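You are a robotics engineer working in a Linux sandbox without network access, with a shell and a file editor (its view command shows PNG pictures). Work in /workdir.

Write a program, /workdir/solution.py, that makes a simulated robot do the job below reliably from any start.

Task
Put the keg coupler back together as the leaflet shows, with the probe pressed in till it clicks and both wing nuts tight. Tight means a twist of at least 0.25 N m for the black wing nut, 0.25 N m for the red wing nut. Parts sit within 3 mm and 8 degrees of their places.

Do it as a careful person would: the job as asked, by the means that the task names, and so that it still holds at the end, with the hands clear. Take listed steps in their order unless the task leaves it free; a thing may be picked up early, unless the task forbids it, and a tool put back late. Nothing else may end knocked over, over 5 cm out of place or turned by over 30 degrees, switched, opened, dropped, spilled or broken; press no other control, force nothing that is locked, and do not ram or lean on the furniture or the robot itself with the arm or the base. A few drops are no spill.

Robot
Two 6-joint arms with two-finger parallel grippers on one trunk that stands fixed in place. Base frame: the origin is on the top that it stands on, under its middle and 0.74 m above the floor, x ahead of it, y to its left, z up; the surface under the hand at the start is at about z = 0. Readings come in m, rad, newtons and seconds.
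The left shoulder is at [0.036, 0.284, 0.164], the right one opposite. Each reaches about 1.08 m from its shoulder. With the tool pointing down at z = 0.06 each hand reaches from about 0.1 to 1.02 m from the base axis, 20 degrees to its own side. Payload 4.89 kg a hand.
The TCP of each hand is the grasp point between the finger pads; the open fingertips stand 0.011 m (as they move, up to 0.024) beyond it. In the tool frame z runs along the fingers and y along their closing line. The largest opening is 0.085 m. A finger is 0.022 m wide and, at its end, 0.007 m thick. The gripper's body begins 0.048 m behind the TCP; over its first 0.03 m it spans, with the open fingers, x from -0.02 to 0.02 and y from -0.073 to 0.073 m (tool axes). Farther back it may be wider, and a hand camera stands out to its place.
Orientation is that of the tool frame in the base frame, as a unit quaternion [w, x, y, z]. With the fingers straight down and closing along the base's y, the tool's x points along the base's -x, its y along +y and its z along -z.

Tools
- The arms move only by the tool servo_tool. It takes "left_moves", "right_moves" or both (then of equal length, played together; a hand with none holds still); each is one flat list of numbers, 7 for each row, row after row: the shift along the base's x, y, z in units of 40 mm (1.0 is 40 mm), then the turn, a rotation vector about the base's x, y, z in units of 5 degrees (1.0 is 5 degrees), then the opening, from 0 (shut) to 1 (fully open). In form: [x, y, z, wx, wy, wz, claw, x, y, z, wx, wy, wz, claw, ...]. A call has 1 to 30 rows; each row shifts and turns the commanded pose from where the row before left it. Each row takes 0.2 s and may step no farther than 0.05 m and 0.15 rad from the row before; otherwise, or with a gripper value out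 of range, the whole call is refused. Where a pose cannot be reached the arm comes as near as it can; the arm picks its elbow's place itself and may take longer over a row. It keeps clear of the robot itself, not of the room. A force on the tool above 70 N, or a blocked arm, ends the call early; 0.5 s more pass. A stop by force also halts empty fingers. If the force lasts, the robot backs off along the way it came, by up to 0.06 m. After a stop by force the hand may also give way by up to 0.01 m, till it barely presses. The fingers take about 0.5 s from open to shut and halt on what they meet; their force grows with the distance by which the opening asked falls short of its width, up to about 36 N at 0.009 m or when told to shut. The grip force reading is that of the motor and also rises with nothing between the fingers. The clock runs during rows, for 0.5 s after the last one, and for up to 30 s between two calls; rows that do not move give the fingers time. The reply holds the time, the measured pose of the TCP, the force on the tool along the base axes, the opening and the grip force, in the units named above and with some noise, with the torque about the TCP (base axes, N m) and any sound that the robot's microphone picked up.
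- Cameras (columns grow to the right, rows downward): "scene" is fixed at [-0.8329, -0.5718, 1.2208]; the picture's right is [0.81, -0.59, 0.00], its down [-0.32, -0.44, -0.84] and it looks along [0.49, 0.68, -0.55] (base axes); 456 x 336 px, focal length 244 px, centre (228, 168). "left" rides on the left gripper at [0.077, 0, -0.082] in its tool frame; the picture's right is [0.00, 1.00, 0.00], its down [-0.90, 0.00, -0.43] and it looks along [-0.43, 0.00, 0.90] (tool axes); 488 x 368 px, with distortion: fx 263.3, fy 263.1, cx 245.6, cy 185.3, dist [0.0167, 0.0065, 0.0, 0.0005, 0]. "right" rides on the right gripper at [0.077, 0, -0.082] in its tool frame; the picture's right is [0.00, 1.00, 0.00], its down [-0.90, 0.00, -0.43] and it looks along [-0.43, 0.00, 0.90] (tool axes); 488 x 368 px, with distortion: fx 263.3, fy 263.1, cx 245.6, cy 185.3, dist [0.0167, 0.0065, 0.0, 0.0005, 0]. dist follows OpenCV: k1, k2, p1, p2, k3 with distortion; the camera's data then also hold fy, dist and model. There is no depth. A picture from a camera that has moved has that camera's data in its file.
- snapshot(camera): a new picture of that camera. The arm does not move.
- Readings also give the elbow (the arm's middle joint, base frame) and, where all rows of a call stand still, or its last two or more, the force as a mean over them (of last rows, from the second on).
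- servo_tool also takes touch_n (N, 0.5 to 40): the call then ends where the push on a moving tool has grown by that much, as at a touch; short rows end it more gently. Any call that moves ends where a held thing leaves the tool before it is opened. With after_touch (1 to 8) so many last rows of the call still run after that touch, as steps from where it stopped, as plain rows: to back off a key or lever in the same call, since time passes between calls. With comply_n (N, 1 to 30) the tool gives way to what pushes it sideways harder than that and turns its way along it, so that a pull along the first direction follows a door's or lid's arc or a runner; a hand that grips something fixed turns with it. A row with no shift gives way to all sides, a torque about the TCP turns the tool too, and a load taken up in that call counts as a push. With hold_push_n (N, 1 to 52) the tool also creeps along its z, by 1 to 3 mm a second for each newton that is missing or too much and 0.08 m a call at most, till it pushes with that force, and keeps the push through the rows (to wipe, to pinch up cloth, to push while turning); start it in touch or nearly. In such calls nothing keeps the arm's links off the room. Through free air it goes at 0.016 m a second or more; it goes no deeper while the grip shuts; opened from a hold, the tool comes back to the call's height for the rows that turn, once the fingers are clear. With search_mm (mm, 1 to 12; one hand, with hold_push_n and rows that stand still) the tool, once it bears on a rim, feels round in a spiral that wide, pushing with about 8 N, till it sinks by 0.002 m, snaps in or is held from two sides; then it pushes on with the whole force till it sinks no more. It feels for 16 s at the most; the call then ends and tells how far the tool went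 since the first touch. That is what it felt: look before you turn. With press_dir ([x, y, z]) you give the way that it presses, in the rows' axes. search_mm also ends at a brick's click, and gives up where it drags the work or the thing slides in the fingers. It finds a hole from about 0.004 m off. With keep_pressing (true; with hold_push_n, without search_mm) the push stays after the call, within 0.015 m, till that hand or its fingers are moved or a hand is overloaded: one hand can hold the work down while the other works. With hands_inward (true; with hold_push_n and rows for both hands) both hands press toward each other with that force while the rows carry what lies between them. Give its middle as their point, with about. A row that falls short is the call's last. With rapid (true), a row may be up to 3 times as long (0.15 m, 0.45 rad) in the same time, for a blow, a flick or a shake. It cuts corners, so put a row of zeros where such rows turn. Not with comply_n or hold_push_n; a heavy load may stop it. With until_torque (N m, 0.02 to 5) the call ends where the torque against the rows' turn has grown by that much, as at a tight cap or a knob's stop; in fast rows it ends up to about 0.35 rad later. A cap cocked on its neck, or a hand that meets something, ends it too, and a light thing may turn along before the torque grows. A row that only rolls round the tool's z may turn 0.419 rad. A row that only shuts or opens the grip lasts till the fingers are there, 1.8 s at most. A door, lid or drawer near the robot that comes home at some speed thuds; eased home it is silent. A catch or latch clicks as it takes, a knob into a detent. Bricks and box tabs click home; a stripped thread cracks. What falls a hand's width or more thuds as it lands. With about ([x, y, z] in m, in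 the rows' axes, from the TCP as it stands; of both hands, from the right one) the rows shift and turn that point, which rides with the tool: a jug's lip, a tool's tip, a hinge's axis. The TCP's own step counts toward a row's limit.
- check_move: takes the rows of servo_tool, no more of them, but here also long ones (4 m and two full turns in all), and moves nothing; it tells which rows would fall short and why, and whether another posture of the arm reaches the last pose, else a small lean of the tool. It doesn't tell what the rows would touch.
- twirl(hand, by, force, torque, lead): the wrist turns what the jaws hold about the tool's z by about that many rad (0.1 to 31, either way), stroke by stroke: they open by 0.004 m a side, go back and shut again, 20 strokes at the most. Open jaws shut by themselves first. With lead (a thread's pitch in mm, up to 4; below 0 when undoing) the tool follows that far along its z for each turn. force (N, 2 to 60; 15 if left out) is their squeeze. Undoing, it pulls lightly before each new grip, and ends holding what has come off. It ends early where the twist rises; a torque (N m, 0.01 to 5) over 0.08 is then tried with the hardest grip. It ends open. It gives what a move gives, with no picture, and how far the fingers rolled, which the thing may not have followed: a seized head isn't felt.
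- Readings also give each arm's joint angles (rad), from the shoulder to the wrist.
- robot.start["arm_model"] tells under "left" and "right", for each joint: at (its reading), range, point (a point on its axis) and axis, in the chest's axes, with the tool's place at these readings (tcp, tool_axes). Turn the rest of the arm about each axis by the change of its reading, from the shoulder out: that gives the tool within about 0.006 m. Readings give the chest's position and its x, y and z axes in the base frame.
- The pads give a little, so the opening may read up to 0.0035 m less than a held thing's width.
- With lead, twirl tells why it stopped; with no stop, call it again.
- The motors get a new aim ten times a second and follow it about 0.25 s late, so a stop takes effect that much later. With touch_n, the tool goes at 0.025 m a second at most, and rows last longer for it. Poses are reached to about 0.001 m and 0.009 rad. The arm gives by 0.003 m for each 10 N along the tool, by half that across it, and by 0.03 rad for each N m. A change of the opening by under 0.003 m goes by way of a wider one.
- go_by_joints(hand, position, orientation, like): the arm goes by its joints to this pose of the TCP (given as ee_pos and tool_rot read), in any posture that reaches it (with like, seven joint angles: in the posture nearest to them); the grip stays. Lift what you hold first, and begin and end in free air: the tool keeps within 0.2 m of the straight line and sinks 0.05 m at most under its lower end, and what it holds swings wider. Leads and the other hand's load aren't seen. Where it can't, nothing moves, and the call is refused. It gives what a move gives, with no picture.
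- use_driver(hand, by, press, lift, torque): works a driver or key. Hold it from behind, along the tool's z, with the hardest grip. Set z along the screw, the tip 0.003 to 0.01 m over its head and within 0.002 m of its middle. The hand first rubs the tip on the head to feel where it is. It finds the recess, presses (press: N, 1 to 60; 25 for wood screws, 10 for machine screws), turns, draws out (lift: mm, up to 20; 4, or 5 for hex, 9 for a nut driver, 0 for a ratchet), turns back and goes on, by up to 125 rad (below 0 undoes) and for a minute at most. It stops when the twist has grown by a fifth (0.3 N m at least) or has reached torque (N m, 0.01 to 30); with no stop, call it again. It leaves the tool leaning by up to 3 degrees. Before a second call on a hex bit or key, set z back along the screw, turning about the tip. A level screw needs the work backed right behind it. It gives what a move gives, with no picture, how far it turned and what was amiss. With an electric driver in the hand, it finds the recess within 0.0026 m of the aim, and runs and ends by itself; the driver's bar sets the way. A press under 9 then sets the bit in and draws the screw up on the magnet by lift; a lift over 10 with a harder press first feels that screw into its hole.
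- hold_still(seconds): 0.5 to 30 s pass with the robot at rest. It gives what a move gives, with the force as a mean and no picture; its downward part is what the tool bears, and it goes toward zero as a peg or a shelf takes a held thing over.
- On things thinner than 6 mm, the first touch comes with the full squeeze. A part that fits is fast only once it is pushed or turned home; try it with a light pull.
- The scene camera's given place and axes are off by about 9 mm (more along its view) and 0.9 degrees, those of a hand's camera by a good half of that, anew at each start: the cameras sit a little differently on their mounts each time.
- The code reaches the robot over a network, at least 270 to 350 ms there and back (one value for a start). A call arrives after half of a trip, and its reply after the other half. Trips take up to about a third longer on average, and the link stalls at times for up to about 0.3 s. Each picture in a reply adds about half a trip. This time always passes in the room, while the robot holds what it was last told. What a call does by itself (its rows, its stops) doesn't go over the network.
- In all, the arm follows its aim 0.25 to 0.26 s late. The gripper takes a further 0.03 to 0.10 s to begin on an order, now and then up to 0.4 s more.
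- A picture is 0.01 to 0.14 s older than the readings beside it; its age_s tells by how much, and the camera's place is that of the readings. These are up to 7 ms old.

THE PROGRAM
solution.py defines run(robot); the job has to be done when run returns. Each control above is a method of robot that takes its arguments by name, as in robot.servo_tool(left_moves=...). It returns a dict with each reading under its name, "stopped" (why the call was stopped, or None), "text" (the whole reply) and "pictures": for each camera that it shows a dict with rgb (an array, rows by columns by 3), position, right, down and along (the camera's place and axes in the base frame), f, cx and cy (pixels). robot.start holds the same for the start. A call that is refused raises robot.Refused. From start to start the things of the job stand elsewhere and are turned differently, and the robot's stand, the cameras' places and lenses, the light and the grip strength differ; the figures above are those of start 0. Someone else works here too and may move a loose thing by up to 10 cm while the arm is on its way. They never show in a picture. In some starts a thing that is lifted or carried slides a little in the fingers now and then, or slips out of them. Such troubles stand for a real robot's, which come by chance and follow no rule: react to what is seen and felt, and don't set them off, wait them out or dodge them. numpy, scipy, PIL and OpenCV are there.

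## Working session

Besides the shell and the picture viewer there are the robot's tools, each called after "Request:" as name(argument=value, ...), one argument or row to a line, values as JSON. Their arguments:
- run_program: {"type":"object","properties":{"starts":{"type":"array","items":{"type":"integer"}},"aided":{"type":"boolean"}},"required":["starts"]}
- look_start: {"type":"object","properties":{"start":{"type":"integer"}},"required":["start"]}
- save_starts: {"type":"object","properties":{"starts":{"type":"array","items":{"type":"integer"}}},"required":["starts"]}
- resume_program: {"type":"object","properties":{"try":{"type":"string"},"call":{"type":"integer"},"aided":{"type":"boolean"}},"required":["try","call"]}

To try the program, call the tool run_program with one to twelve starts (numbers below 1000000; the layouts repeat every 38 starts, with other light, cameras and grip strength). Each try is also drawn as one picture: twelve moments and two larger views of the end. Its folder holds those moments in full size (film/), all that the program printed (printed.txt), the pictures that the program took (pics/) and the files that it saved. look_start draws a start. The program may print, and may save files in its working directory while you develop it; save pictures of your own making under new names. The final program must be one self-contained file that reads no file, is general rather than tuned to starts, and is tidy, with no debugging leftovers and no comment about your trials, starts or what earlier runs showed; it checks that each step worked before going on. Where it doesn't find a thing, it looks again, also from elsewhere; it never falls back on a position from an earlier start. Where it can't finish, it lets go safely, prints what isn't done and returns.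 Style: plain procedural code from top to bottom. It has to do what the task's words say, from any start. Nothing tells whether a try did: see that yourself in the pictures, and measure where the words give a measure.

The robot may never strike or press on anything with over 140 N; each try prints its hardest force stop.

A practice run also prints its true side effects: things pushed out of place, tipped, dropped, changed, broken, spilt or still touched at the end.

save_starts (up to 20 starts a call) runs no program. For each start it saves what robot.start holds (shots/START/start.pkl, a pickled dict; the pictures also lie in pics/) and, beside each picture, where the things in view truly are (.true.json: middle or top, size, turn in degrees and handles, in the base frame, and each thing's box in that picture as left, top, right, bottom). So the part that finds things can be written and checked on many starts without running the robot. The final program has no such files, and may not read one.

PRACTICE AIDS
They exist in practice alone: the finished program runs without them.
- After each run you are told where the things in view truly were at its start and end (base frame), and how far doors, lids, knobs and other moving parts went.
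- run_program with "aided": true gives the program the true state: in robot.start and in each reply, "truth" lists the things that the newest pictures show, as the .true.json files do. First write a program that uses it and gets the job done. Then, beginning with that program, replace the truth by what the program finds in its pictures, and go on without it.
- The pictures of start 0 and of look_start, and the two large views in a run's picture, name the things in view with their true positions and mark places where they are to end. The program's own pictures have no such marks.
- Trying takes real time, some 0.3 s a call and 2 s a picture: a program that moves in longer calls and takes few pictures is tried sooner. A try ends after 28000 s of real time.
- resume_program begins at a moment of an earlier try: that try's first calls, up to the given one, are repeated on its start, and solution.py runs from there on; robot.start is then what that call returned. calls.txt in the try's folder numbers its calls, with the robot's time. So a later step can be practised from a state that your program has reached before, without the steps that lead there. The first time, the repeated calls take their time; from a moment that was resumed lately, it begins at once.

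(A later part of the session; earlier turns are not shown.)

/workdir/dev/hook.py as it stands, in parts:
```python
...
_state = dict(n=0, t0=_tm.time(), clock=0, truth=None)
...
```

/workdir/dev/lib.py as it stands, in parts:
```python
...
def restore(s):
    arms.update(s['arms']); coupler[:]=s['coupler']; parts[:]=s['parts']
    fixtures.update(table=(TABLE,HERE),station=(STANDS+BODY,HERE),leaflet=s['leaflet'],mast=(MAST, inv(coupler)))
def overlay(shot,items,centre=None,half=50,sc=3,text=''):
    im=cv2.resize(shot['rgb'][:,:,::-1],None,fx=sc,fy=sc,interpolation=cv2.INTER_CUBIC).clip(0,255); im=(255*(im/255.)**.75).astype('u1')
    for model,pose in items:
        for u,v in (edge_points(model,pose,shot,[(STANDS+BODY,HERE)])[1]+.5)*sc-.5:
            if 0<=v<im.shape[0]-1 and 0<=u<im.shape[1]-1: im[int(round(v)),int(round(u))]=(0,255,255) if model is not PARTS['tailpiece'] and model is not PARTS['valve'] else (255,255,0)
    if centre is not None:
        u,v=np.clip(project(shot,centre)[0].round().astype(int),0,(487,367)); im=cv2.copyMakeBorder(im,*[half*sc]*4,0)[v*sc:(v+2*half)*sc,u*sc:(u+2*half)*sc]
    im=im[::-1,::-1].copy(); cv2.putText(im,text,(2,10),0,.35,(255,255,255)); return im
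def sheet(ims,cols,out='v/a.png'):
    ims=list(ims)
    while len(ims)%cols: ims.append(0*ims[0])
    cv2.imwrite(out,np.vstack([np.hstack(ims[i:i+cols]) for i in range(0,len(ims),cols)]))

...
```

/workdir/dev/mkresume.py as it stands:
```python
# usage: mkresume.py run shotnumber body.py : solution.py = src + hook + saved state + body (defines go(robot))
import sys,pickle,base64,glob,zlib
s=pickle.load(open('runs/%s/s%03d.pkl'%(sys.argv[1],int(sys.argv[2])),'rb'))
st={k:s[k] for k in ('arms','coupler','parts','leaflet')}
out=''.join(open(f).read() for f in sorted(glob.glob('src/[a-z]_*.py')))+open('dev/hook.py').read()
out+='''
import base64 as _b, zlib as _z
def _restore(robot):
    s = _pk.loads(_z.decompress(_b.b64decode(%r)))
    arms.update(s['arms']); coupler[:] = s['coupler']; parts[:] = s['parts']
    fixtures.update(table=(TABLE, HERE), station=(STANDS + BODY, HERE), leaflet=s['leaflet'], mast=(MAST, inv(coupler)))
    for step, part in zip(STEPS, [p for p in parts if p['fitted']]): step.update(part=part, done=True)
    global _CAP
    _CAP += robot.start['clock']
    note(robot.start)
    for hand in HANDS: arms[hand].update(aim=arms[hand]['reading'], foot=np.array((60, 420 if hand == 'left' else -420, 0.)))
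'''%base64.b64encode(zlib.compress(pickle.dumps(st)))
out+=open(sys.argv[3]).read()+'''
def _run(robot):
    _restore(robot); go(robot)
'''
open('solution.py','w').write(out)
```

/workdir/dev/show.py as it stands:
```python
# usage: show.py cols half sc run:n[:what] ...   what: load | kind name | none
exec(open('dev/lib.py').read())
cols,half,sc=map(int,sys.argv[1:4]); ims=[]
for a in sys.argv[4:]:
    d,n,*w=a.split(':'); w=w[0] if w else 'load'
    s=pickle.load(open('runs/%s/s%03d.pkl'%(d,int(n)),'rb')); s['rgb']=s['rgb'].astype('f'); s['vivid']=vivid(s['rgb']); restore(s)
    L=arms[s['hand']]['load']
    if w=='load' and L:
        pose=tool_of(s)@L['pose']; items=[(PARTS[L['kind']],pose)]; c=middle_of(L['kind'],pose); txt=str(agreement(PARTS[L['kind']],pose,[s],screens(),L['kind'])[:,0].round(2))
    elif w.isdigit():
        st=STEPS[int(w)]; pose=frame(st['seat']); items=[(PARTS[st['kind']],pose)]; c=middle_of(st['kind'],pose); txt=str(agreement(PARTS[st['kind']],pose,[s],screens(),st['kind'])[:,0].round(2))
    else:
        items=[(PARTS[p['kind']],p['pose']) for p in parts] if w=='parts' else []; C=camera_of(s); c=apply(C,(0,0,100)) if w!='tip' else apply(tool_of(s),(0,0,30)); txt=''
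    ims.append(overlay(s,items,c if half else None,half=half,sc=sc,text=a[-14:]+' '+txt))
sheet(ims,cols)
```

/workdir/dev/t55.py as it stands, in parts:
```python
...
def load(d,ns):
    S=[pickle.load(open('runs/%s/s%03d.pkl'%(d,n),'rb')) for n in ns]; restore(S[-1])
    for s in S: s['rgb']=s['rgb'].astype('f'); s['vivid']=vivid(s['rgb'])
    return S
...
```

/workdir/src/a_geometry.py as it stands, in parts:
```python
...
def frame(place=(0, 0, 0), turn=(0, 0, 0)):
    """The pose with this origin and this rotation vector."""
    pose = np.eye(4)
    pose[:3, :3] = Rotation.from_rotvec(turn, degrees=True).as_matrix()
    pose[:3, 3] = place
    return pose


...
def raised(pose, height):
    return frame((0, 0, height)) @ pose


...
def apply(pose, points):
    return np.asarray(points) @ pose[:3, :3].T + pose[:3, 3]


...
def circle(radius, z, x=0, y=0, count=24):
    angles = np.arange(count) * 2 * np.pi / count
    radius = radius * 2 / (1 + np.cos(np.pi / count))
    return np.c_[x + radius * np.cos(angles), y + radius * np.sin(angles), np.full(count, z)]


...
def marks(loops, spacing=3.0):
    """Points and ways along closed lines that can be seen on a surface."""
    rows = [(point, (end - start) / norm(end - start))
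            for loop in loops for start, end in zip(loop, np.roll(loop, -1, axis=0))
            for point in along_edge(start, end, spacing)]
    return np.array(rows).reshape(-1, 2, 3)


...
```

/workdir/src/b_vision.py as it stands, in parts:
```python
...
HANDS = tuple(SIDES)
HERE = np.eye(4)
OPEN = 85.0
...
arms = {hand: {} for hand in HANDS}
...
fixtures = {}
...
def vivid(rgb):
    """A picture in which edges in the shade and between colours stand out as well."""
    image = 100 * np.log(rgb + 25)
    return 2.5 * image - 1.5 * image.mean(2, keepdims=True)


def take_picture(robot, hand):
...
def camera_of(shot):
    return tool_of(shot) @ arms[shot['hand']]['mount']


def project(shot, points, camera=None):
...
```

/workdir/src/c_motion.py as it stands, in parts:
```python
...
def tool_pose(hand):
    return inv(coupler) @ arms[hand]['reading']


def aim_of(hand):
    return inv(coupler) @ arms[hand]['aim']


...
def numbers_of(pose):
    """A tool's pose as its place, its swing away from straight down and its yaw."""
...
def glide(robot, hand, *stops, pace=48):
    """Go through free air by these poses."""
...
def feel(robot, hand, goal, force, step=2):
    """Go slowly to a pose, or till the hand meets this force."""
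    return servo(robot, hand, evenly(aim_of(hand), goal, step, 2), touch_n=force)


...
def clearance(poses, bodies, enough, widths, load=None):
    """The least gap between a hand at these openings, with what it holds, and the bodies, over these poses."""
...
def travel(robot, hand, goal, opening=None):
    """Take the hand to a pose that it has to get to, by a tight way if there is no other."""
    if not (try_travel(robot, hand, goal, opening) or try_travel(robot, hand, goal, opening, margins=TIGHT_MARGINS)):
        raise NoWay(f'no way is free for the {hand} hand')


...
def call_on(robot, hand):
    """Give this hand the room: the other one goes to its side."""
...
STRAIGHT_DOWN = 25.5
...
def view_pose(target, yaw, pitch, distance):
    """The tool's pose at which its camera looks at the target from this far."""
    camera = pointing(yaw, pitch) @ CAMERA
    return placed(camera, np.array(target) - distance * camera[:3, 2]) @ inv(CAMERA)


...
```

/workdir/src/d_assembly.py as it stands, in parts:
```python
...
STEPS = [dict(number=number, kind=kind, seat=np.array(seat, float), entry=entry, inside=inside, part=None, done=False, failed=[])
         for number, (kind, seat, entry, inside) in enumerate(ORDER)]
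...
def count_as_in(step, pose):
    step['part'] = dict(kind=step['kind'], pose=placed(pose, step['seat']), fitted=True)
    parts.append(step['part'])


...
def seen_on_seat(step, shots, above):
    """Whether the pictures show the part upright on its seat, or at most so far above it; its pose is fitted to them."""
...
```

View /workdir/v/a47.png

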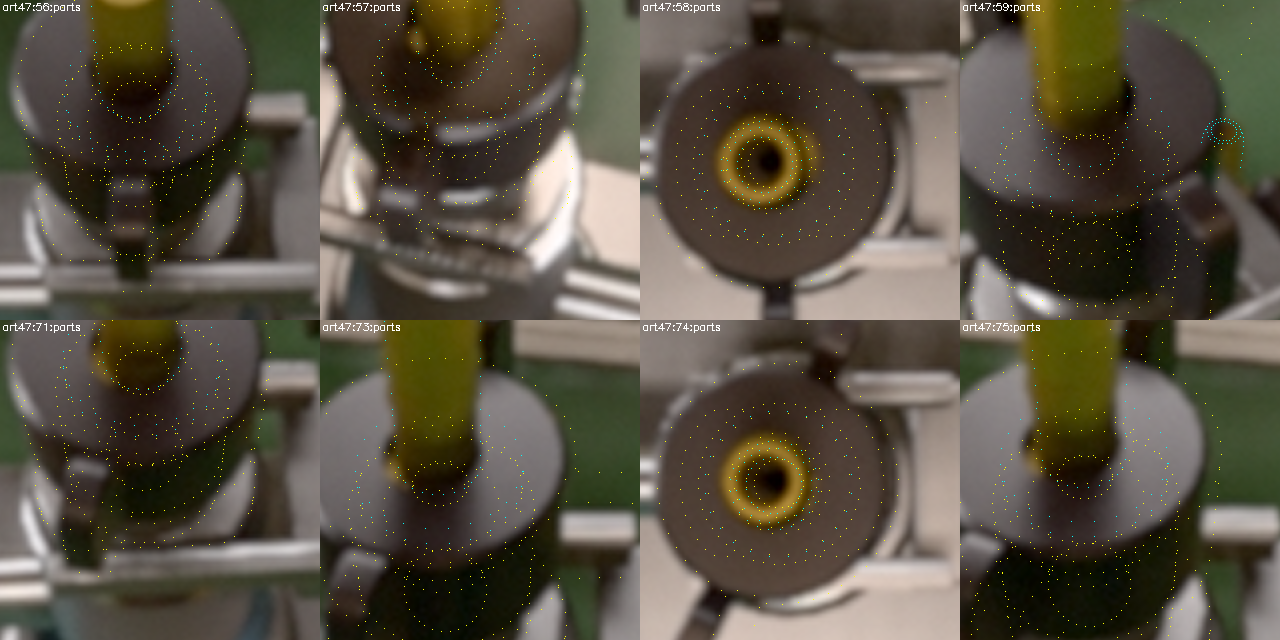

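View /workdir/v/a.png

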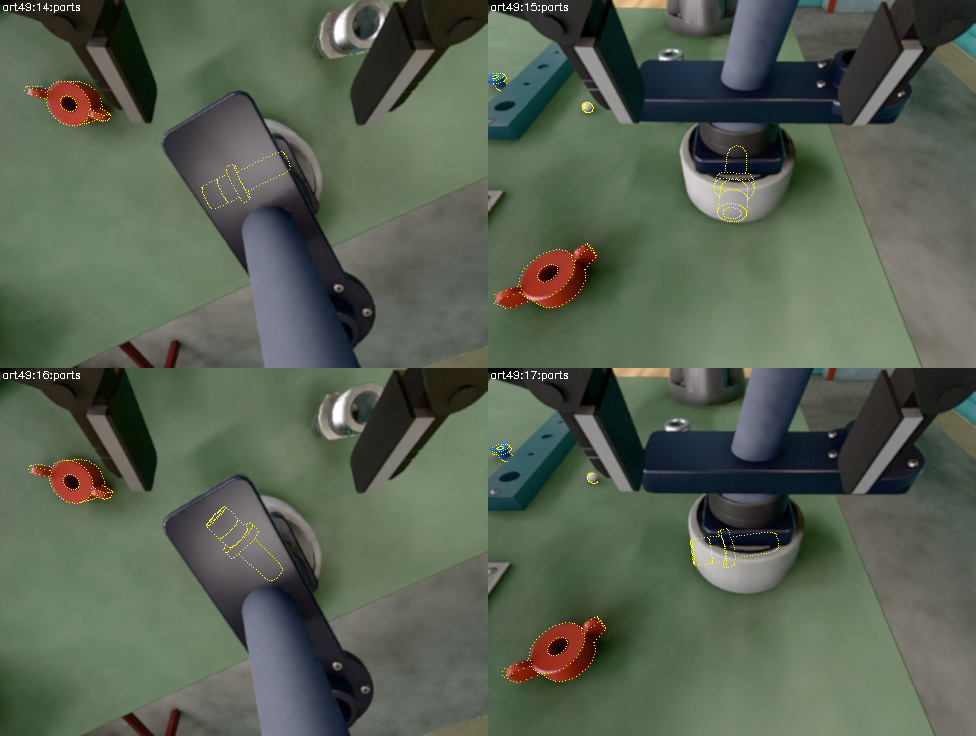

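```bash
cd /workdir; cat > dev/t58.py <<'E'
import re,glob,numpy as np
rows=[]
for f in sorted(glob.glob('runs/02[89]*/log.txt')+glob.glob('runs/03*/log.txt')):
    for l in open(f):
        m=re.search(r'seen_on_seat s(\d+) (ok|NOT) ([-\d.]+) foot ([\d.]+) mid \[(.*?)\] T(\d+) Y(\S+) err \[(.*?)\] true T(\d+) Y(\S+)',l)
        if m:
            mid=np.array(m[5].split(),float); err=np.array(m[8].split(),float); foot=float(m[4]); h=round(2*(mid[2]-foot))
            kind={80:'probe',15:'ret',37:'tail',24:'nut',21:'valve'}.get(h,str(h))+('G' if mid[1]>30 else '')
            good=np.abs(err[:2]).max()<3 and abs(err[2])<3.5 and int(m[9])<8
            rows.append((kind,good,m[2],float(m[3]),f[5:-8],m[1],err,m[9]))
for k in sorted({r[0] for r in rows}):
    g=np.array([r[3] for r in rows if r[0]==k and r[1]])
    print(k,'true n',len(g),np.percentile(g,[0,2,10,50,90]).round(2) if len(g) else '', 'NOT',sum(r[2]=='NOT' for r in rows if r[0]==k and r[1]))
    for r in rows:
        if r[0]==k and not r[1]: print('     false',r[2:])
E
python dev/t58.py | cut -c1-150; grep -h MISHAP runs/035*/log.txt | cut -c1-150
```

```text
nut true n 299 [0.35 0.39 0.44 0.51 0.56] NOT 17
     false ('ok', 0.54, '035_start20', '39', array([ 1.2,  0.2, -3.5]), '1')
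nutG true n 444 [0.52 0.55 0.57 0.61 0.65] NOT 0
probe true n 42 [0.43 0.49 0.55 0.63 0.67] NOT 1
     false ('ok', 0.59, '031_start13', '23', array([ 0.2,  0.3, -4.6]), '0')
     false ('ok', 0.62, '031_start16', '31', array([-0.7,  0.2, -7.1]), '1')
     false ('ok', 0.68, '031_start9', '23', array([-0.9,  0.2, -5.7]), '1')
ret true n 46 [0.63 0.66 0.68 0.71 0.73] NOT 1
     false ('NOT', 0.0, '035_start47', '84', array([ 0.4, -0.8, -9. ]), '1')
     false ('NOT', 0.0, '035_start47', '86', array([ 0.4, -0.8, -9. ]), '1')
tail true n 41 [0.57 0.59 0.6  0.66 0.72] NOT 2
     false ('NOT', 0.21, '035_start47', '80', array([ -0.6,  -0.8, -11. ]), '1')
     false ('NOT', 0.29, '035_start47', '82', array([-0.6, -0.8, -8.5]), '1')
tailG true n 35 [0.48 0.51 0.57 0.61 0.67] NOT 0
valveG true n 68 [0.57 0.62 0.65 0.69 0.71] NOT 1
     false ('NOT', 0.0, '028_start1', '53', array([-35.8, -49.8,  65. ]), '0')
     false ('NOT', 0.36, '028_start1', '55', array([-35.8, -49.8,  65. ]), '0')
 864 MISHAP in put_in : the tailpiece has to be taken in another grip s76
 347 MISHAP in put_in : the retainer has to be taken in another grip s27
 168 MISHAP in put_in : the right hand stopped: stopped in row 21 (right hand): the held thing left the tool; the commanded pose is now the measured o
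 983 MISHAP in check_seat : the black nut is not on its seat s75
1050 MISHAP in pick_up : the left hand stopped: stopped in row 9 (left hand): the held thing left the tool; the commanded pose is now the measured one
1075 MISHAP in check_seat : the tailpiece is not on its seat s82
1093 MISHAP in check_seat : the retainer is not on its seat s86
1997 MISHAP in locate : the right hand stopped: stopped in row 4 (right hand): the force on the tool passed its limit at 79 N (the readings are from a
 632 MISHAP in pick_up : the fingers missed the valve s50
 736 MISHAP in put_in : the valve has to be taken in another grip s57
 774 MISHAP in locate : the right hand fell short s58
 182 MISHAP in nudge_out : the probe lies where no finger gets at it s15
 222 MISHAP in nudge_out : the probe lies where no finger gets at it s17
 338 MISHAP in pick_up : the fingers missed the retainer s27
```

```bash
cd /workdir; grep -B8 -A8 MISHAP runs/035_start48/log.txt | cut -c1-190; echo ......; grep -B6 -A6 MISHAP runs/035_start51/log.txt | cut -c1-190
```

```text
 556 servo [5, 0.18] the torque grew by the amount asked tcp [  0.2   0.  147. ] F[0. 0. 0.] T-0.19 w32.9 []
 560 stroke 75..-105 ended -2 snug 1
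 561 seen_on_seat s45 ok 0.58 foot 117.0 mid [  0.   0. 129.] T0 Y164 err [ 0.2  0.3 -0. ] true T0 Y-17
 579 servo [23]  asked tcp [-33.5  -0.1 149.1] F[-1. -4.  2.] T-0.05 w0.0 []
 582 tighten yaw -16 tight 1
 597 seen_on_seat s47 ok 0.56 foot 117.0 mid [  0.   0. 129.] T0 Y155 err [ 0.2 -0.7 -0. ] true T1 Y-25
 613 locate valve s49 0.77 mid [-94.  202.2  10.5] T0 Y0 err [ 0.1  0.4 -0.5] true T0 Y91 known 8 real 1148
 622 reach_for left yaw 0 pitch 0 open 33 held [-0.   0.  19.8]
 632 MISHAP in pick_up : the fingers missed the valve s50
 691 locate valve s56 0.67 mid [-80.8 277.6   8. ] T70 Y58 err [ 0.2 -0.2  1. ] true T70 Y-171 known 8 real 1212
 723 reach_for right yaw 58 pitch 0 open 33 held [-0.   0.  19.8]
 736 pick_up w19.4 g20 held [17.8  0.  26.2]
 736 MISHAP in put_in : the valve has to be taken in another grip s57
 747 servo [3]  asked foot [-101.9  296.4    4.3] F[-0.  0. -0.] T-0.03 w19.4 []
 750 set_down mid [-95.  289.4   7.9] T70 Y-47 err [-13.9  11.6   0.9] true T70 Y-171
 774 MISHAP in locate : the right hand fell short s58
 798 locate valve s60 0.58 mid [-95.3 289.8   8. ] T70 Y-44 err [0.7 0.  1. ] true T70 Y85 known 8 real 1317
 811 reach_for left yaw -44 pitch 35 open 33 held [ 0.   0.  19.8]
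 824 pick_up w18.9 g20 held [10.7 -0.  35.5]
 832 regard_load s62 0.65 held [10.5  0.  35.8] yaw -0 mid [  0.1  71.7 114. ] T1 Y0 err [-0.8 -0.   1. ] true T0 Y157
 838 servo [3]  asked foot [-0.6 71.9 71.5] F[ 0. -1.  1.] T0.02 w18.9 []
 843 seen_on_seat s63 ok 0.68 foot 65.5 mid [ 0. 72. 76.] T0 Y0 err [0.1 0.3 0. ] true T0 Y159
 858 locate tailpiece s65 0.71 mid [-176.2  -82.1   18.5] T0 Y0 err [-0.   0.1  0.5] true T0 Y-35 known 8 real 1363
 866 reach_for right yaw 0 pitch 0 open 22 held [ 0.   0.  17.5]
......
 272 reach_for left yaw 75 pitch 15 open 24 held [-7.   0.  20.5]
 285 pick_up w12.0 g29 held [-6.7  0.  26.2]
 292 regard_load s23 0.37 held [-7.1 -0.  26.5] yaw 0 mid [  0.5  -0.6 153.4] T0 Y0 err [ 0.8 -0.3 -0.6] true T15 Y-26
 297 servo [3]  asked foot [  0.4   0.1 124.1] F[0. 1. 0.] T-0.01 w12.0 []
 319 locate retainer s26 0.77 mid [-172.   -54.5    7.5] T0 Y0 err [ 0.2  0.6 -0.5] true T0 Y147 known 8 real 840
 328 reach_for right yaw 0 pitch 0 open 33 held [-0.   0.  19.8]
 338 MISHAP in pick_up : the fingers missed the retainer s27
 396 locate retainer s35 0.75 mid [-141.5 -100.4    7.5] T0 Y0 err [-0.2 -0.2 -0.5] true T0 Y148 known 8 real 900
 405 reach_for right yaw 15 pitch 0 open 33 held [-0.  -0.  19.8]
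 418 pick_up w20.7 g28 held [-1.1 -0.  33. ]
 424 regard_load s37 0.68 held [-1.7  0.1 33.3] yaw 0 mid [  0.4  -0.  155.8] T2 Y-14 err [ 0.6  0.2 -0.2] true T1 Y133
 430 servo [3]  asked foot [  0.2   0.  116.7] F[0. 0. 1.] T0.04 w20.7 []
 435 seen_on_seat s38 ok 0.72 foot 115.2 mid [  0.    0.  122.7] T0 Y0 err [ 0.2  0.3 -0.3] true T0 Y132
```

```bash
cd /workdir; cat > dev/t59.py <<'E'
exec(open('dev/lib.py').read())
import re
_s=settle
def settle(*a,**k):
    global SC
    r=_s(*a,**k); SC=max(SC,r[1]); return r
for d in sorted(glob.glob('runs/035*')+glob.glob('runs/029*')):
    out=[]
    for l in open(d+'/log.txt'):
        m=re.search(r'seen_on_seat s(\d+) ok ([-\d.]+) foot ([\d.]+) mid \[(.*?)\]',l)
        if m:
            mid=np.array(m[4].split(),float); h=round(2*(mid[2]-float(m[3])))
            if h==37:
                s=pickle.load(open(d+'/s%03d.pkl'%int(m[1]),'rb')); s['rgb']=s['rgb'].astype('f'); s['vivid']=vivid(s['rgb']); restore(s)
                st=STEPS[7 if mid[1]>30 else 4]; count_as_in(st,HERE); SC=0
                r=seen_on_seat(st,[s],10); out.append((st['kind'],round(SC,2)))
    print(d,out)
E
python dev/t59.py
```

```text
runs/029_start11 [('black nut', np.float64(0.17))]
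runs/029_start12 [('black nut', np.float64(0.15)), ('red nut', 0)]
runs/029_start14 [('black nut', np.float64(0.15)), ('red nut', 0)]
runs/029_start17 [('black nut', np.float64(0.16)), ('red nut', 0), ('red nut', 0)]
runs/029_start18 [('black nut', np.float64(0.15)), ('red nut', 0)]
runs/029_start19 [('black nut', np.float64(0.15)), ('red nut', np.float64(0.0))]
runs/029_start6 [('black nut', np.float64(0.25)), ('red nut', 0)]
runs/029_start7 [('black nut', np.float64(0.14)), ('red nut', 0)]
runs/029_start8 [('black nut', np.float64(0.17)), ('red nut', np.float64(0.04))]
runs/029_start9 []
runs/035_start20 [('black nut', np.float64(0.15)), ('red nut', 0)]
runs/035_start21 [('black nut', np.float64(0.15)), ('red nut', 0)]
runs/035_start22 [('black nut', np.float64(0.17)), ('red nut', 0)]
runs/035_start23 [('black nut', np.float64(0.28)), ('red nut', 0)]
runs/035_start24 [('black nut', np.float64(0.18)), ('red nut', 0)]
runs/035_start25 [('black nut', np.float64(0.15)), ('red nut', 0)]
runs/035_start38 [('black nut', np.float64(0.16)), ('red nut', 0)]
runs/035_start47 [('black nut', np.float64(0.13))]
runs/035_start48 [('black nut', np.float64(0.16)), ('red nut', 0)]
runs/035_start49 []
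runs/035_start51 [('black nut', np.float64(0.14)), ('red nut', 0)]
runs/035_start53 [('black nut', np.float64(0.13)), ('red nut', 0)]
```

```bash
cd /workdir; tail -5 runs/035_start47/log.txt | cut -c1-400; cat dev/t52.py; ls runs/035_start47/film | head -30; python - <<'E'
import json
d=json.load(open('runs/035_start47/things.json'))
print(type(d), d.keys() if isinstance(d,dict) else len(d))
for k,v in d.items():
    if isinstance(v,list):
        for t in v: print(k,t['name'],t.get('centre'),t.get('size'),t.get('yaw'))
        break
E
```

```text
1093 seen_on_seat s86 NOT 0.00 foot 117.5 mid [  0.   0. 125.] T0 Y0 err [ 0.4 -0.8 -9. ] true T1 Y22
1093 MISHAP in check_seat : the retainer is not on its seat s86
1997 servo [] the force on the tool passed its limit at 79 N (the readings are from after the stop) tcp [ 344.8 -209.7  227.1] F[ 1. -1. -2.] T-0.03 w85.1 []
1997 MISHAP in locate : the right hand stopped: stopped in row 4 (right hand): the force on the tool passed its limit at 79 N (the readings are from after the stop); the commanded pose is now the measured one s158
2304 END real 2966 2
exec(open('dev/lib.py').read())
d=sys.argv[1]
for n in map(int,sys.argv[2:]):
    s=pickle.load(open('runs/%s/s%03d.pkl'%(d,n),'rb')); restore(s)
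    T=tool_of(s)
    print(n,s['hand'],numbers_of(T).round(),'clear',round(clearance([T],[s['leaflet']],200,(85,))),'wrist',apply(T,(0,0,-242)).round(), [numbers_of(tool_pose(h)).round() for h in HANDS if h!=s['hand']])
L=s['leaflet']; print(apply(L[1],L[0][0]['corners']).round(), coupler[:2,3])
print([ (t['size'],t['centre'],t['yaw']) for t in pickle.load(open('runs/%s/s%03d.pkl'%(d,2),'rb'))['truth'] if t['name']=='leaflet'])
00_0s.png
01_51s.png
02_84s.png
03_172s.png
04_336s.png
05_535s.png
06_752s.png
07_1031s.png
08_1291s.png
09_1598s.png
10_1879s.png
11_2304s.pngTraceback (most recent call last):
  File "<stdin>", line 2, in <module>
FileNotFoundError: [Errno 2] No such file or directory: 'runs/035_start47/things.json'
```

```bash
cd /workdir; ls runs/035_start47 | grep -v pkl; python dev/t52.py 035_start47 156 157 158 159; python - <<'E'
import pickle,glob
seen={}
for f in sorted(glob.glob('runs/035_start47/s*.pkl'))[::3]:
    for t in pickle.load(open(f,'rb'))['truth'] or []:
        seen[t['name']]=t
for k,t in seen.items(): print(k,t.get('centre'),t.get('size'),t.get('yaw'))
E
python dev/show.py 2 0 1 035_start47:157:none 035_start47:158:none 035_start47:159:none 035_start47:160:none
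```

```text
calls.txt
film
film.png
log.txt
pics
printed.txt
solution.py
156 right [  74. -525.  169.   13.    8.  120.] clear 200 wrist [ 106. -579.  403.] [array([184., 250., 368.,   0.,   0.,  -0.])]
157 left [180. 328. 214.  25.   4. -80.] clear 32 wrist [198. 226. 432.] [array([ 185., -331.,  368.,   -0.,    0.,    0.])]
158 left [157. 459. 167. -15.  -3. -80.] clear 143 wrist [146. 521. 401.] [array([ 185., -331.,  368.,   -0.,    0.,    0.])]
159 left [ 13.   2. 159.  -0.  -0.  -0.] clear 126 wrist [ 13.   3. 401.] [array([ 185., -330.,  370.,   -0.,   -0.,    0.])]
[[ 131. -171.    0.]
 [ 189.  269.    0.]
 [ 226. -183.  268.]
 [ 284.  257.  268.]
 [ 243. -186.  268.]
 [ 301.  255.  268.]
 [ 338. -198.    0.]
 [ 396.  242.    0.]] [215.37857273  40.22971308]
[([0.42, 0.193, 0.265], [0.48, 0.083, 0.133], -98.0)]
ball retainer [0.215, 0.041, 0.134] [0.021, 0.021, 0.015] 22.0
brass tailpiece [0.216, 0.041, 0.156] [0.021, 0.021, 0.037] 78.0
gas check valve [0.062, 0.069, 0.011] [0.021, 0.021, 0.021] -77.0
coupler probe [0.215, 0.041, 0.098] [0.036, 0.026, 0.08] 89.0
black wing nut [0.216, 0.041, 0.14] [0.058, 0.034, 0.024] -23.0
red wing nut [0.137, 0.211, 0.012] [0.058, 0.034, 0.024] -9.0
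leaflet [0.478, 0.084, 0.133] [0.42, 0.193, 0.265] -98.0
check ball [0.215, 0.042, 0.117] [0.012, 0.012, 0.012] 158.0
spirit level [0.75, 0.05, 0.046] [0.45, 0.022, 0.052] 90.0
```

View /workdir/v/a.png

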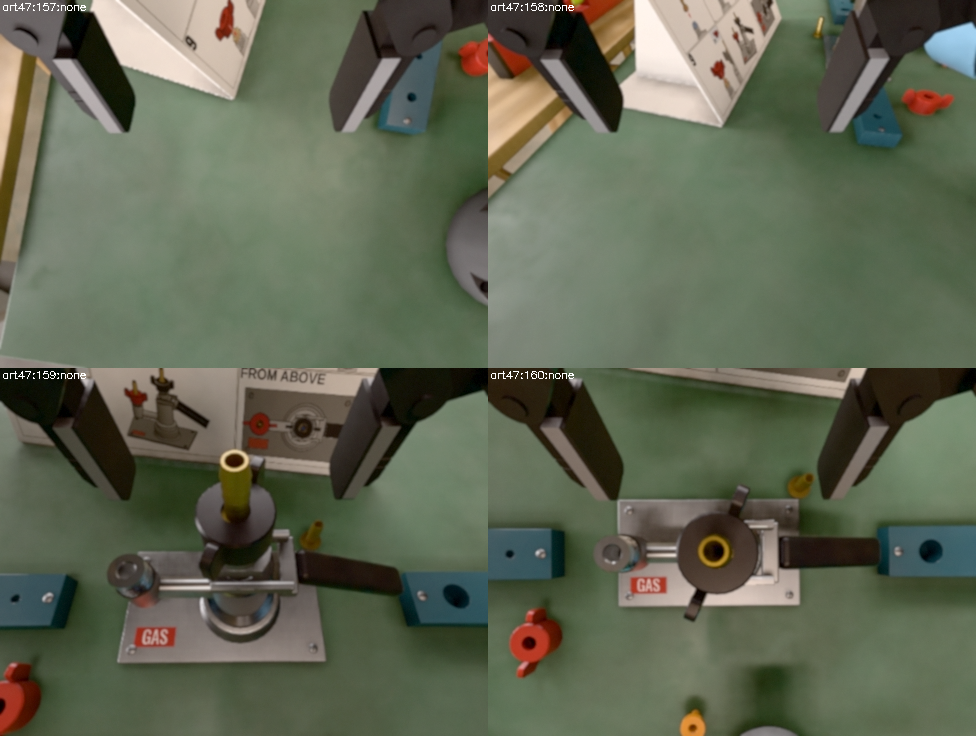

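```bash
cd /workdir; grep -n "t=19[89]\| 19[89][0-9]\.[0-9] s\|19[89][0-9]\.[0-9]" runs/035_start47/calls.txt | cut -c1-260 | head -40; head -3 runs/035_start47/calls.txt
```

```text
891:891 1980.8 s hold_still
892:892 1981.1 s snapshot
893:893 1981.7 s check_move
894:894 1984.5 s servo_tool
895:895 1985.8 s hold_still
896:896 1986.2 s snapshot
897:897 1986.8 s check_move
898:898 1990.9 s servo_tool
899:899 1991.3 s check_move
900:900 1995.8 s servo_tool
901:901 1997.2 s servo_tool
902:902 1997.6 s check_move
1 1.9 s servo_tool
2 4.0 s servo_tool
3 4.4 s check_move
```

View /workdir/runs/035_start47/film.png

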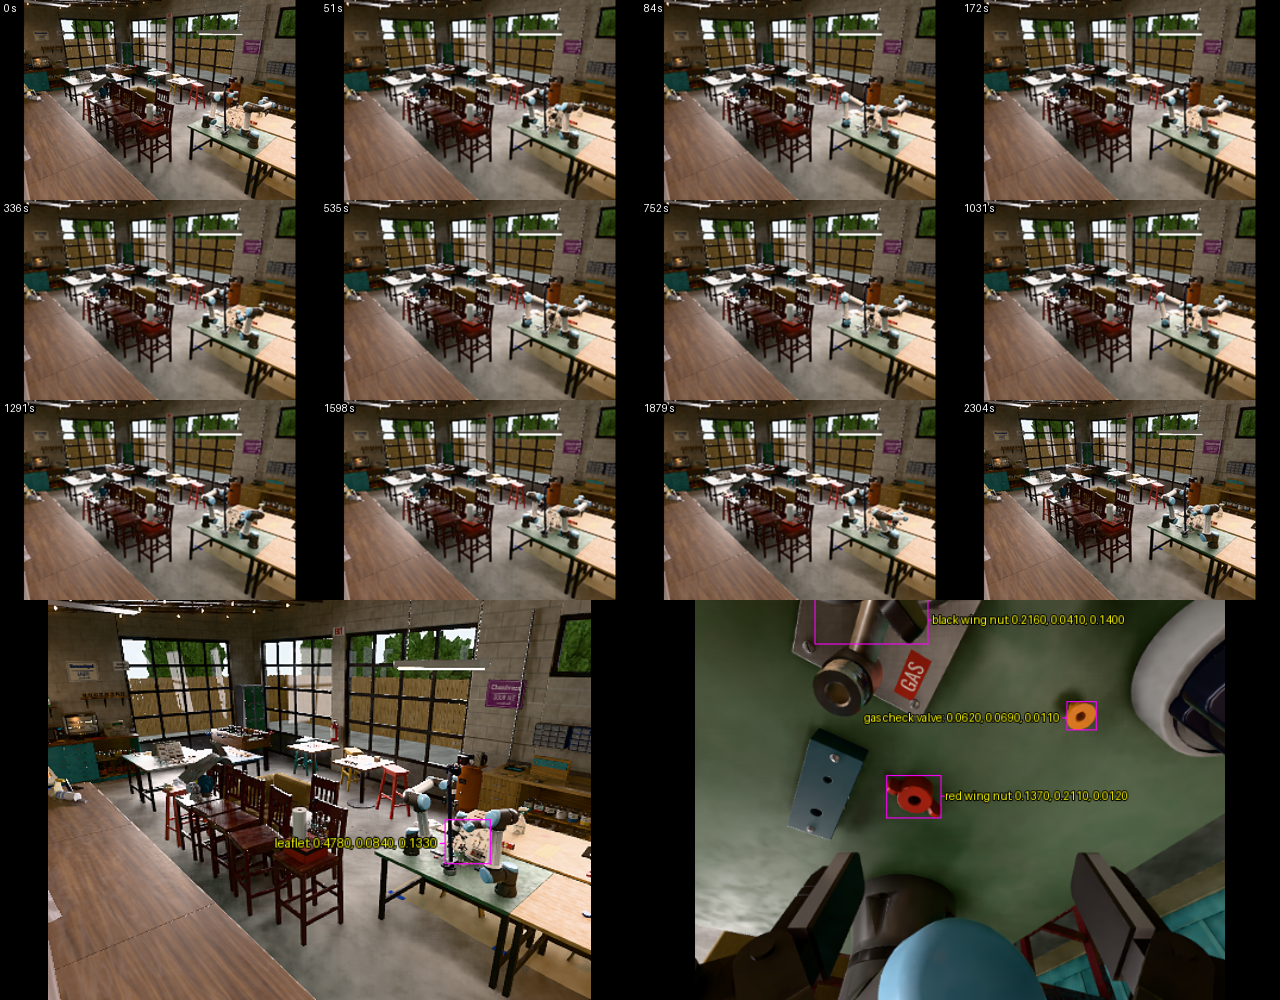

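```bash
cd /workdir; cat > dev/r2.py <<'E'
def joints(robot, hand):
    M = robot.start['arm_model'][hand]; q = _state['reply'][hand + '_joint angles']
    T = np.eye(4); out = []
    for k in range(len(M['at'])):
        p = np.array(M['point'][k]) * 1000; a = np.array(M['axis'][k])
        out.append((apply(inv(coupler) @ frame((0, 0, 164)) @ T, p).round(), (T[:3, :3] @ a).round(2)))
        T = T @ frame(p) @ frame(turn=a * np.degrees(q[k] - M['at'][k])) @ frame(-p)
    return out
def go(robot):
    for h in HANDS:
        arms[h].update(opening=OPEN, load=None)
        glide(robot, h, raised(aim_of(h), max(0, 380 - aim_of(h)[2, 3])))
    call_on(robot, 'right')
    spot = apply(inv(coupler), (540, -200, 0))
    pose = view_pose(spot, 80, STRAIGHT_DOWN, 320)
    print(numbers_of(pose).round(), clearance([pose], [fixtures['leaflet']], 200, (85,)))
    travel(robot, 'right', raised(pose, 80))
    r = feel(robot, 'right', pose, 4, step=4)
    print(r['stopped'], numbers_of(tool_pose('right')).round(), arms['right']['force'], _state['reply']['right_ft_torque'], _state['reply']['right_joint angles'])
    for j in joints(robot, 'right'): print(j)
    take_picture(robot, 'right')
    fixtures.pop('other arm')
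    travel(robot, 'left', view_pose((300, -130, 280), -90, -65, 480))
    take_picture(robot, 'left')
E
python dev/mkresume.py 035_start47 158 dev/r2.py; python -c "import solution"
```

```text
(no output)
```

Request:
run_program(
  starts=[47],
  aided=true,
)

```text
start 47: the program ran to its end; ended at 26 s after 13 calls; force stops 0; side effects: cp leaflet is still touched; picture: runs/036_start47/film.png
truly, at the start (base frame, m): coupler probe middle [0.404, -0.31, 0.04], turned 140.0 degrees; leaflet middle [0.48, 0.083, 0.133], turned -98.0 degrees; spirit level middle [0.75, 0.05, 0.046], turned 90.0 degrees
truly, at the end (base frame, m): brass tailpiece middle [0.276, -0.03, 0.018], turned 8.0 degrees; coupler probe middle [0.404, -0.31, 0.04], turned 140.0 degrees; leaflet middle [0.48, 0.083, 0.133], turned -98.0 degrees; spirit level middle [0.75, 0.05, 0.046], turned 90.0 degrees
[ 331. -206.  213.  -25.    4.   80.] 4.883779541704541
stopped in row 15 (right hand): the force on the tool changed by as much as was asked; the commanded pose now lies on the row's line, as far along as the tool got [ 331. -206.  242.  -25.    5.   80.] [ 0.  -0.9 -0.3] [0.03, 0.05, 0.02] [0.396, 0.295, 0.0, 1.496, 1.538, 1.939, -0.953]
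(array([-155., -460.,  164.]), array([0., 0., 1.]))
(array([-208., -333.,  164.]), array([-0.39,  0.92,  0.  ]))
(array([-208., -333.,  164.]), array([0., 0., 0.]))
(array([ -44., -406.,  571.]), array([-0.39,  0.92,  0.  ]))
(array([ 309., -258.,  485.]), array([ 0.39, -0.92, -0.  ]))
(array([ 260., -141.,  485.]), array([-0.89, -0.37,  0.25]))
(array([ 342., -146.,  370.]), array([-0.08, -0.42, -0.9 ]))
```

```bash
cd /workdir; cat runs/036_start47/log.txt | cut -c1-250; cat > dev/t60.py <<'E'
exec(open('dev/lib.py').read())
ims=[]
for a in sys.argv[1:]:
    d,n=a.split(':'); s=pickle.load(open('runs/%s/s%03d.pkl'%(d,int(n)),'rb')); s['rgb']=s['rgb'].astype('f'); s['vivid']=vivid(s['rgb']); restore(s)
    L=s['leaflet']; ims.append(overlay(s,[(dict(pieces=L[0],marks=marks([])),L[1])],None,sc=1,text=a))
sheet(ims,2)
E
python dev/t60.py 036_start47:0 035_start47:158 035_start47:157 035_start47:1
```

```text
  16 servo [4]  asked tcp [ 331.  -205.6  241.8] F[ 0. -1. -0.] T0.02 w85.3 []
  25 END real 20 2Traceback (most recent call last):
  File "/workdir/dev/t60.py", line 5, in <module>
    L=s['leaflet']; ims.append(overlay(s,[(dict(pieces=L[0],marks=marks([])),L[1])],None,sc=1,text=a))
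                                                       ~^^^
TypeError: 'NoneType' object is not subscriptable
```

View /workdir/v/a.png

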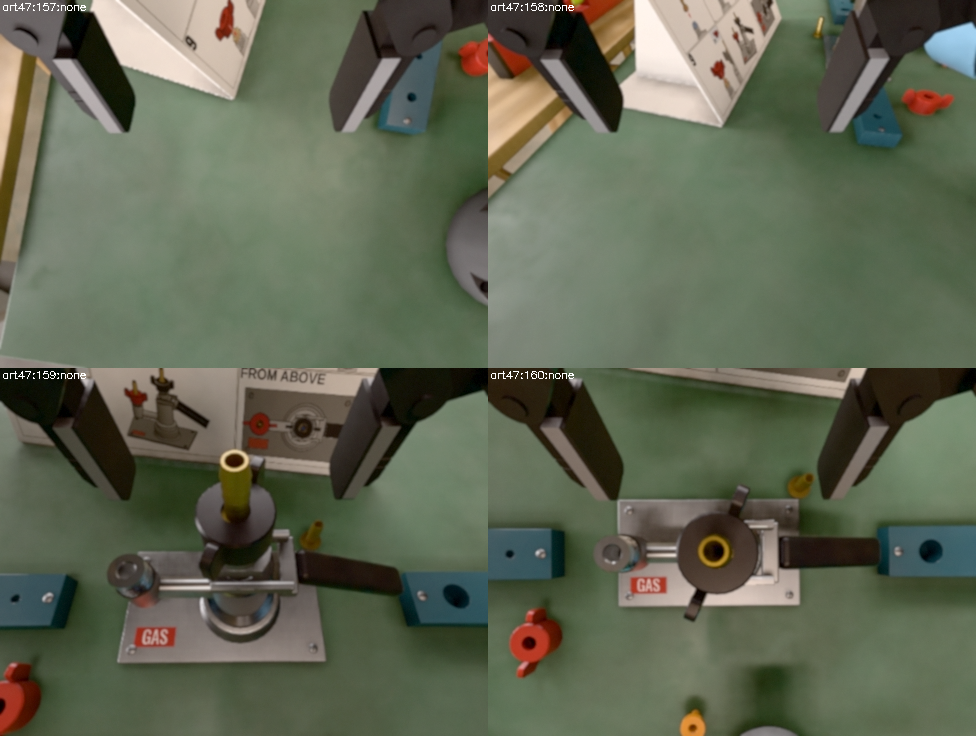

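```bash
cd /workdir; python - <<'E'
s=open('dev/t60.py').read().replace("sc=1,","sc=2,").replace("sheet(ims,2)","sheet([cv2.resize(i,None,fx=.65,fy=.65,interpolation=cv2.INTER_AREA) for i in ims],2)")
s=s.replace("ims.append(overlay(s,[(dict(pieces=L[0],marks=marks([])),L[1])],None,sc=2,text=a))","""im=overlay(s,[],None,sc=2,text=a)[::-1,::-1].copy()
    for p in apply(L[1],L[0][0]['edges'][:,0]):
        if apply(inv(camera_of(s)),p)[2]>30: cv2.circle(im,tuple(((project(s,p)[0]+.5)*2).astype(int).tolist()),2,(0,255,255),-1)
    ims.append(im[::-1,::-1].copy())""")
open('dev/t60.py','w').write(s)
E
python dev/t60.py 036_start47:0 035_start47:158 035_start47:157 035_start47:154; for n in 150 151 152 153 154 155; do python dev/t52.py 035_start47 $n | head -1; done
```

```text
150 right [  75. -327.  169.   13.    8.  120.] clear 89 wrist [ 107. -382.  402.] [array([184., 248., 369.,  -0.,   0.,   0.])]
151 right [ 144. -223.  213.  -13.  -22.  150.] clear 17 wrist [  53. -171.  432.] [array([184., 249., 369.,  -0.,   0.,   0.])]
152 right [ 156. -337.  168.   15.   -3.   80.] clear 103 wrist [ 145. -399.  401.] [array([184., 248., 369.,  -0.,   0.,   0.])]
153 left [ 31. 325. 212.  25.   4. -80.] clear 112 wrist [ 49. 222. 430.] [array([ 186., -330.,  371.,    0.,   -0.,   -0.])]
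154 left [  74.  445.  170.  -13.    8. -120.] clear 132 wrist [105. 499. 403.] [array([ 186., -330.,  371.,    0.,   -0.,   -0.])]
155 right [  31. -409.  213.  -25.    4.   80.] clear 133 wrist [  49. -307.  431.] [array([184., 250., 368.,   0.,   0.,  -0.])]
```

View /workdir/v/a.png

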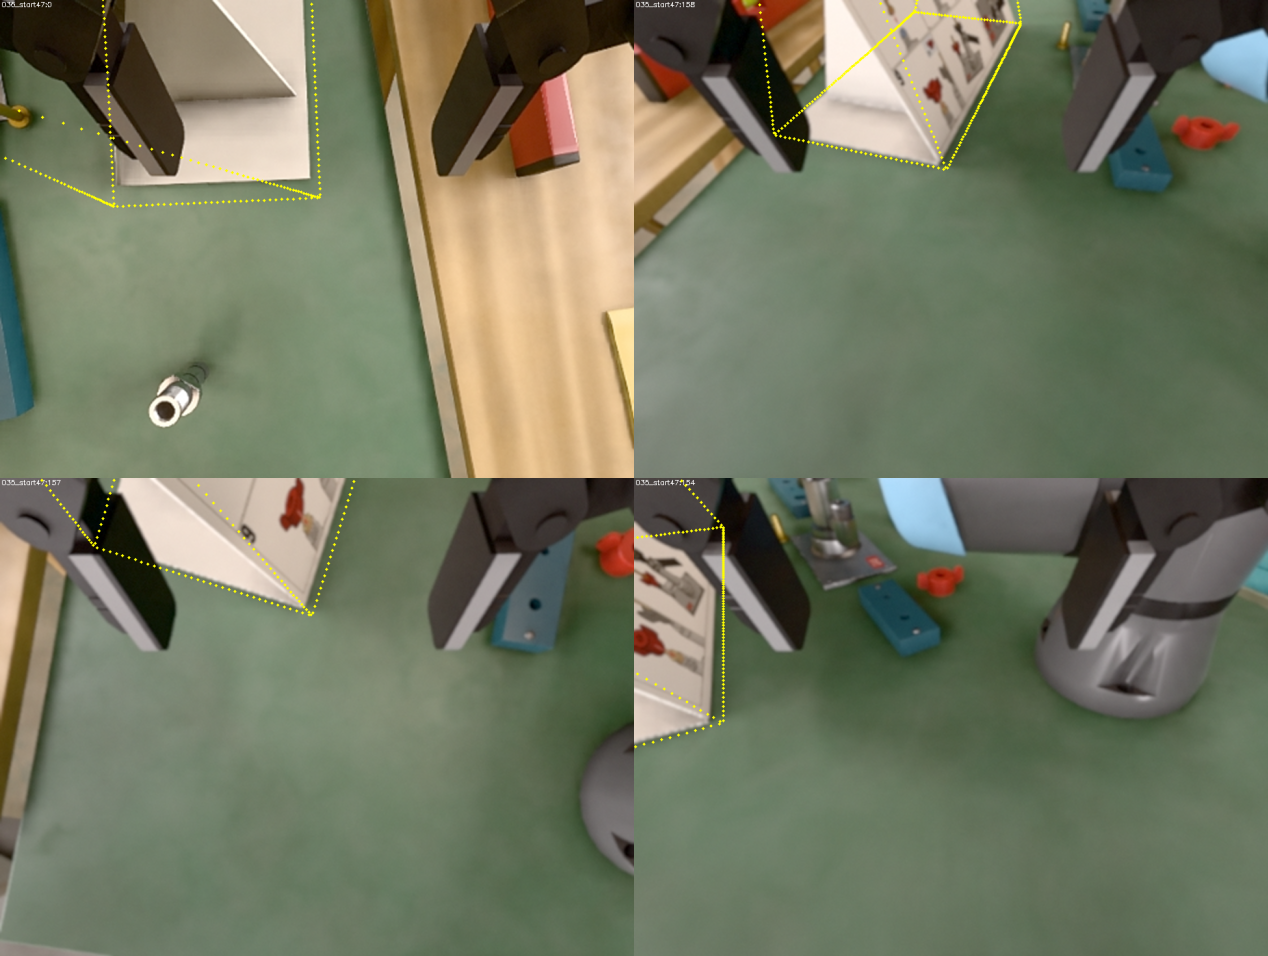

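```bash
cd /workdir; cat > dev/t61.py <<'E'
exec(open('dev/lib.py').read())
ims=[]
for a in sys.argv[1:]:
    d,n=a.split(':'); s=pickle.load(open('runs/%s/s%03d.pkl'%(d,int(n)),'rb')); s['rgb']=s['rgb'].astype('f'); s['vivid']=vivid(s['rgb'])
    restore(pickle.load(open('runs/%s/s%03d.pkl'%(d,max(int(n),14)),'rb')) if not d.startswith('036') else s)
    t=[t for t in s['truth'] if t['name']=='leaflet'][0]
    T=inv(coupler)@frame(np.array(t['centre'])*(1000,1000,0),(0,0,t['yaw']+90))@frame((-96.5,0,0))
    im=overlay(s,[],None,sc=2,text=a)[::-1,::-1].copy()
    for top,col in ((96,(0,255,255)),(135,(0,0,255)),(175,(255,255,0))):
      for p in apply(T,marks([np.array([(0,-210,0),(top,-210,265),(top,210,265),(0,210,0)])],8)[:,0]):
        if apply(inv(camera_of(s)),p)[2]>30: cv2.circle(im,tuple(((project(s,p)[0]+.5)*2).astype(int).tolist()),2,col,-1)
    ims.append(im[::-1,::-1].copy())
sheet([cv2.resize(i,None,fx=.65,fy=.65,interpolation=cv2.INTER_AREA) for i in ims],2)
E
python dev/t61.py 035_start47:1 035_start47:158 035_start47:4 035_start21:1
```

```text
(no output)
```

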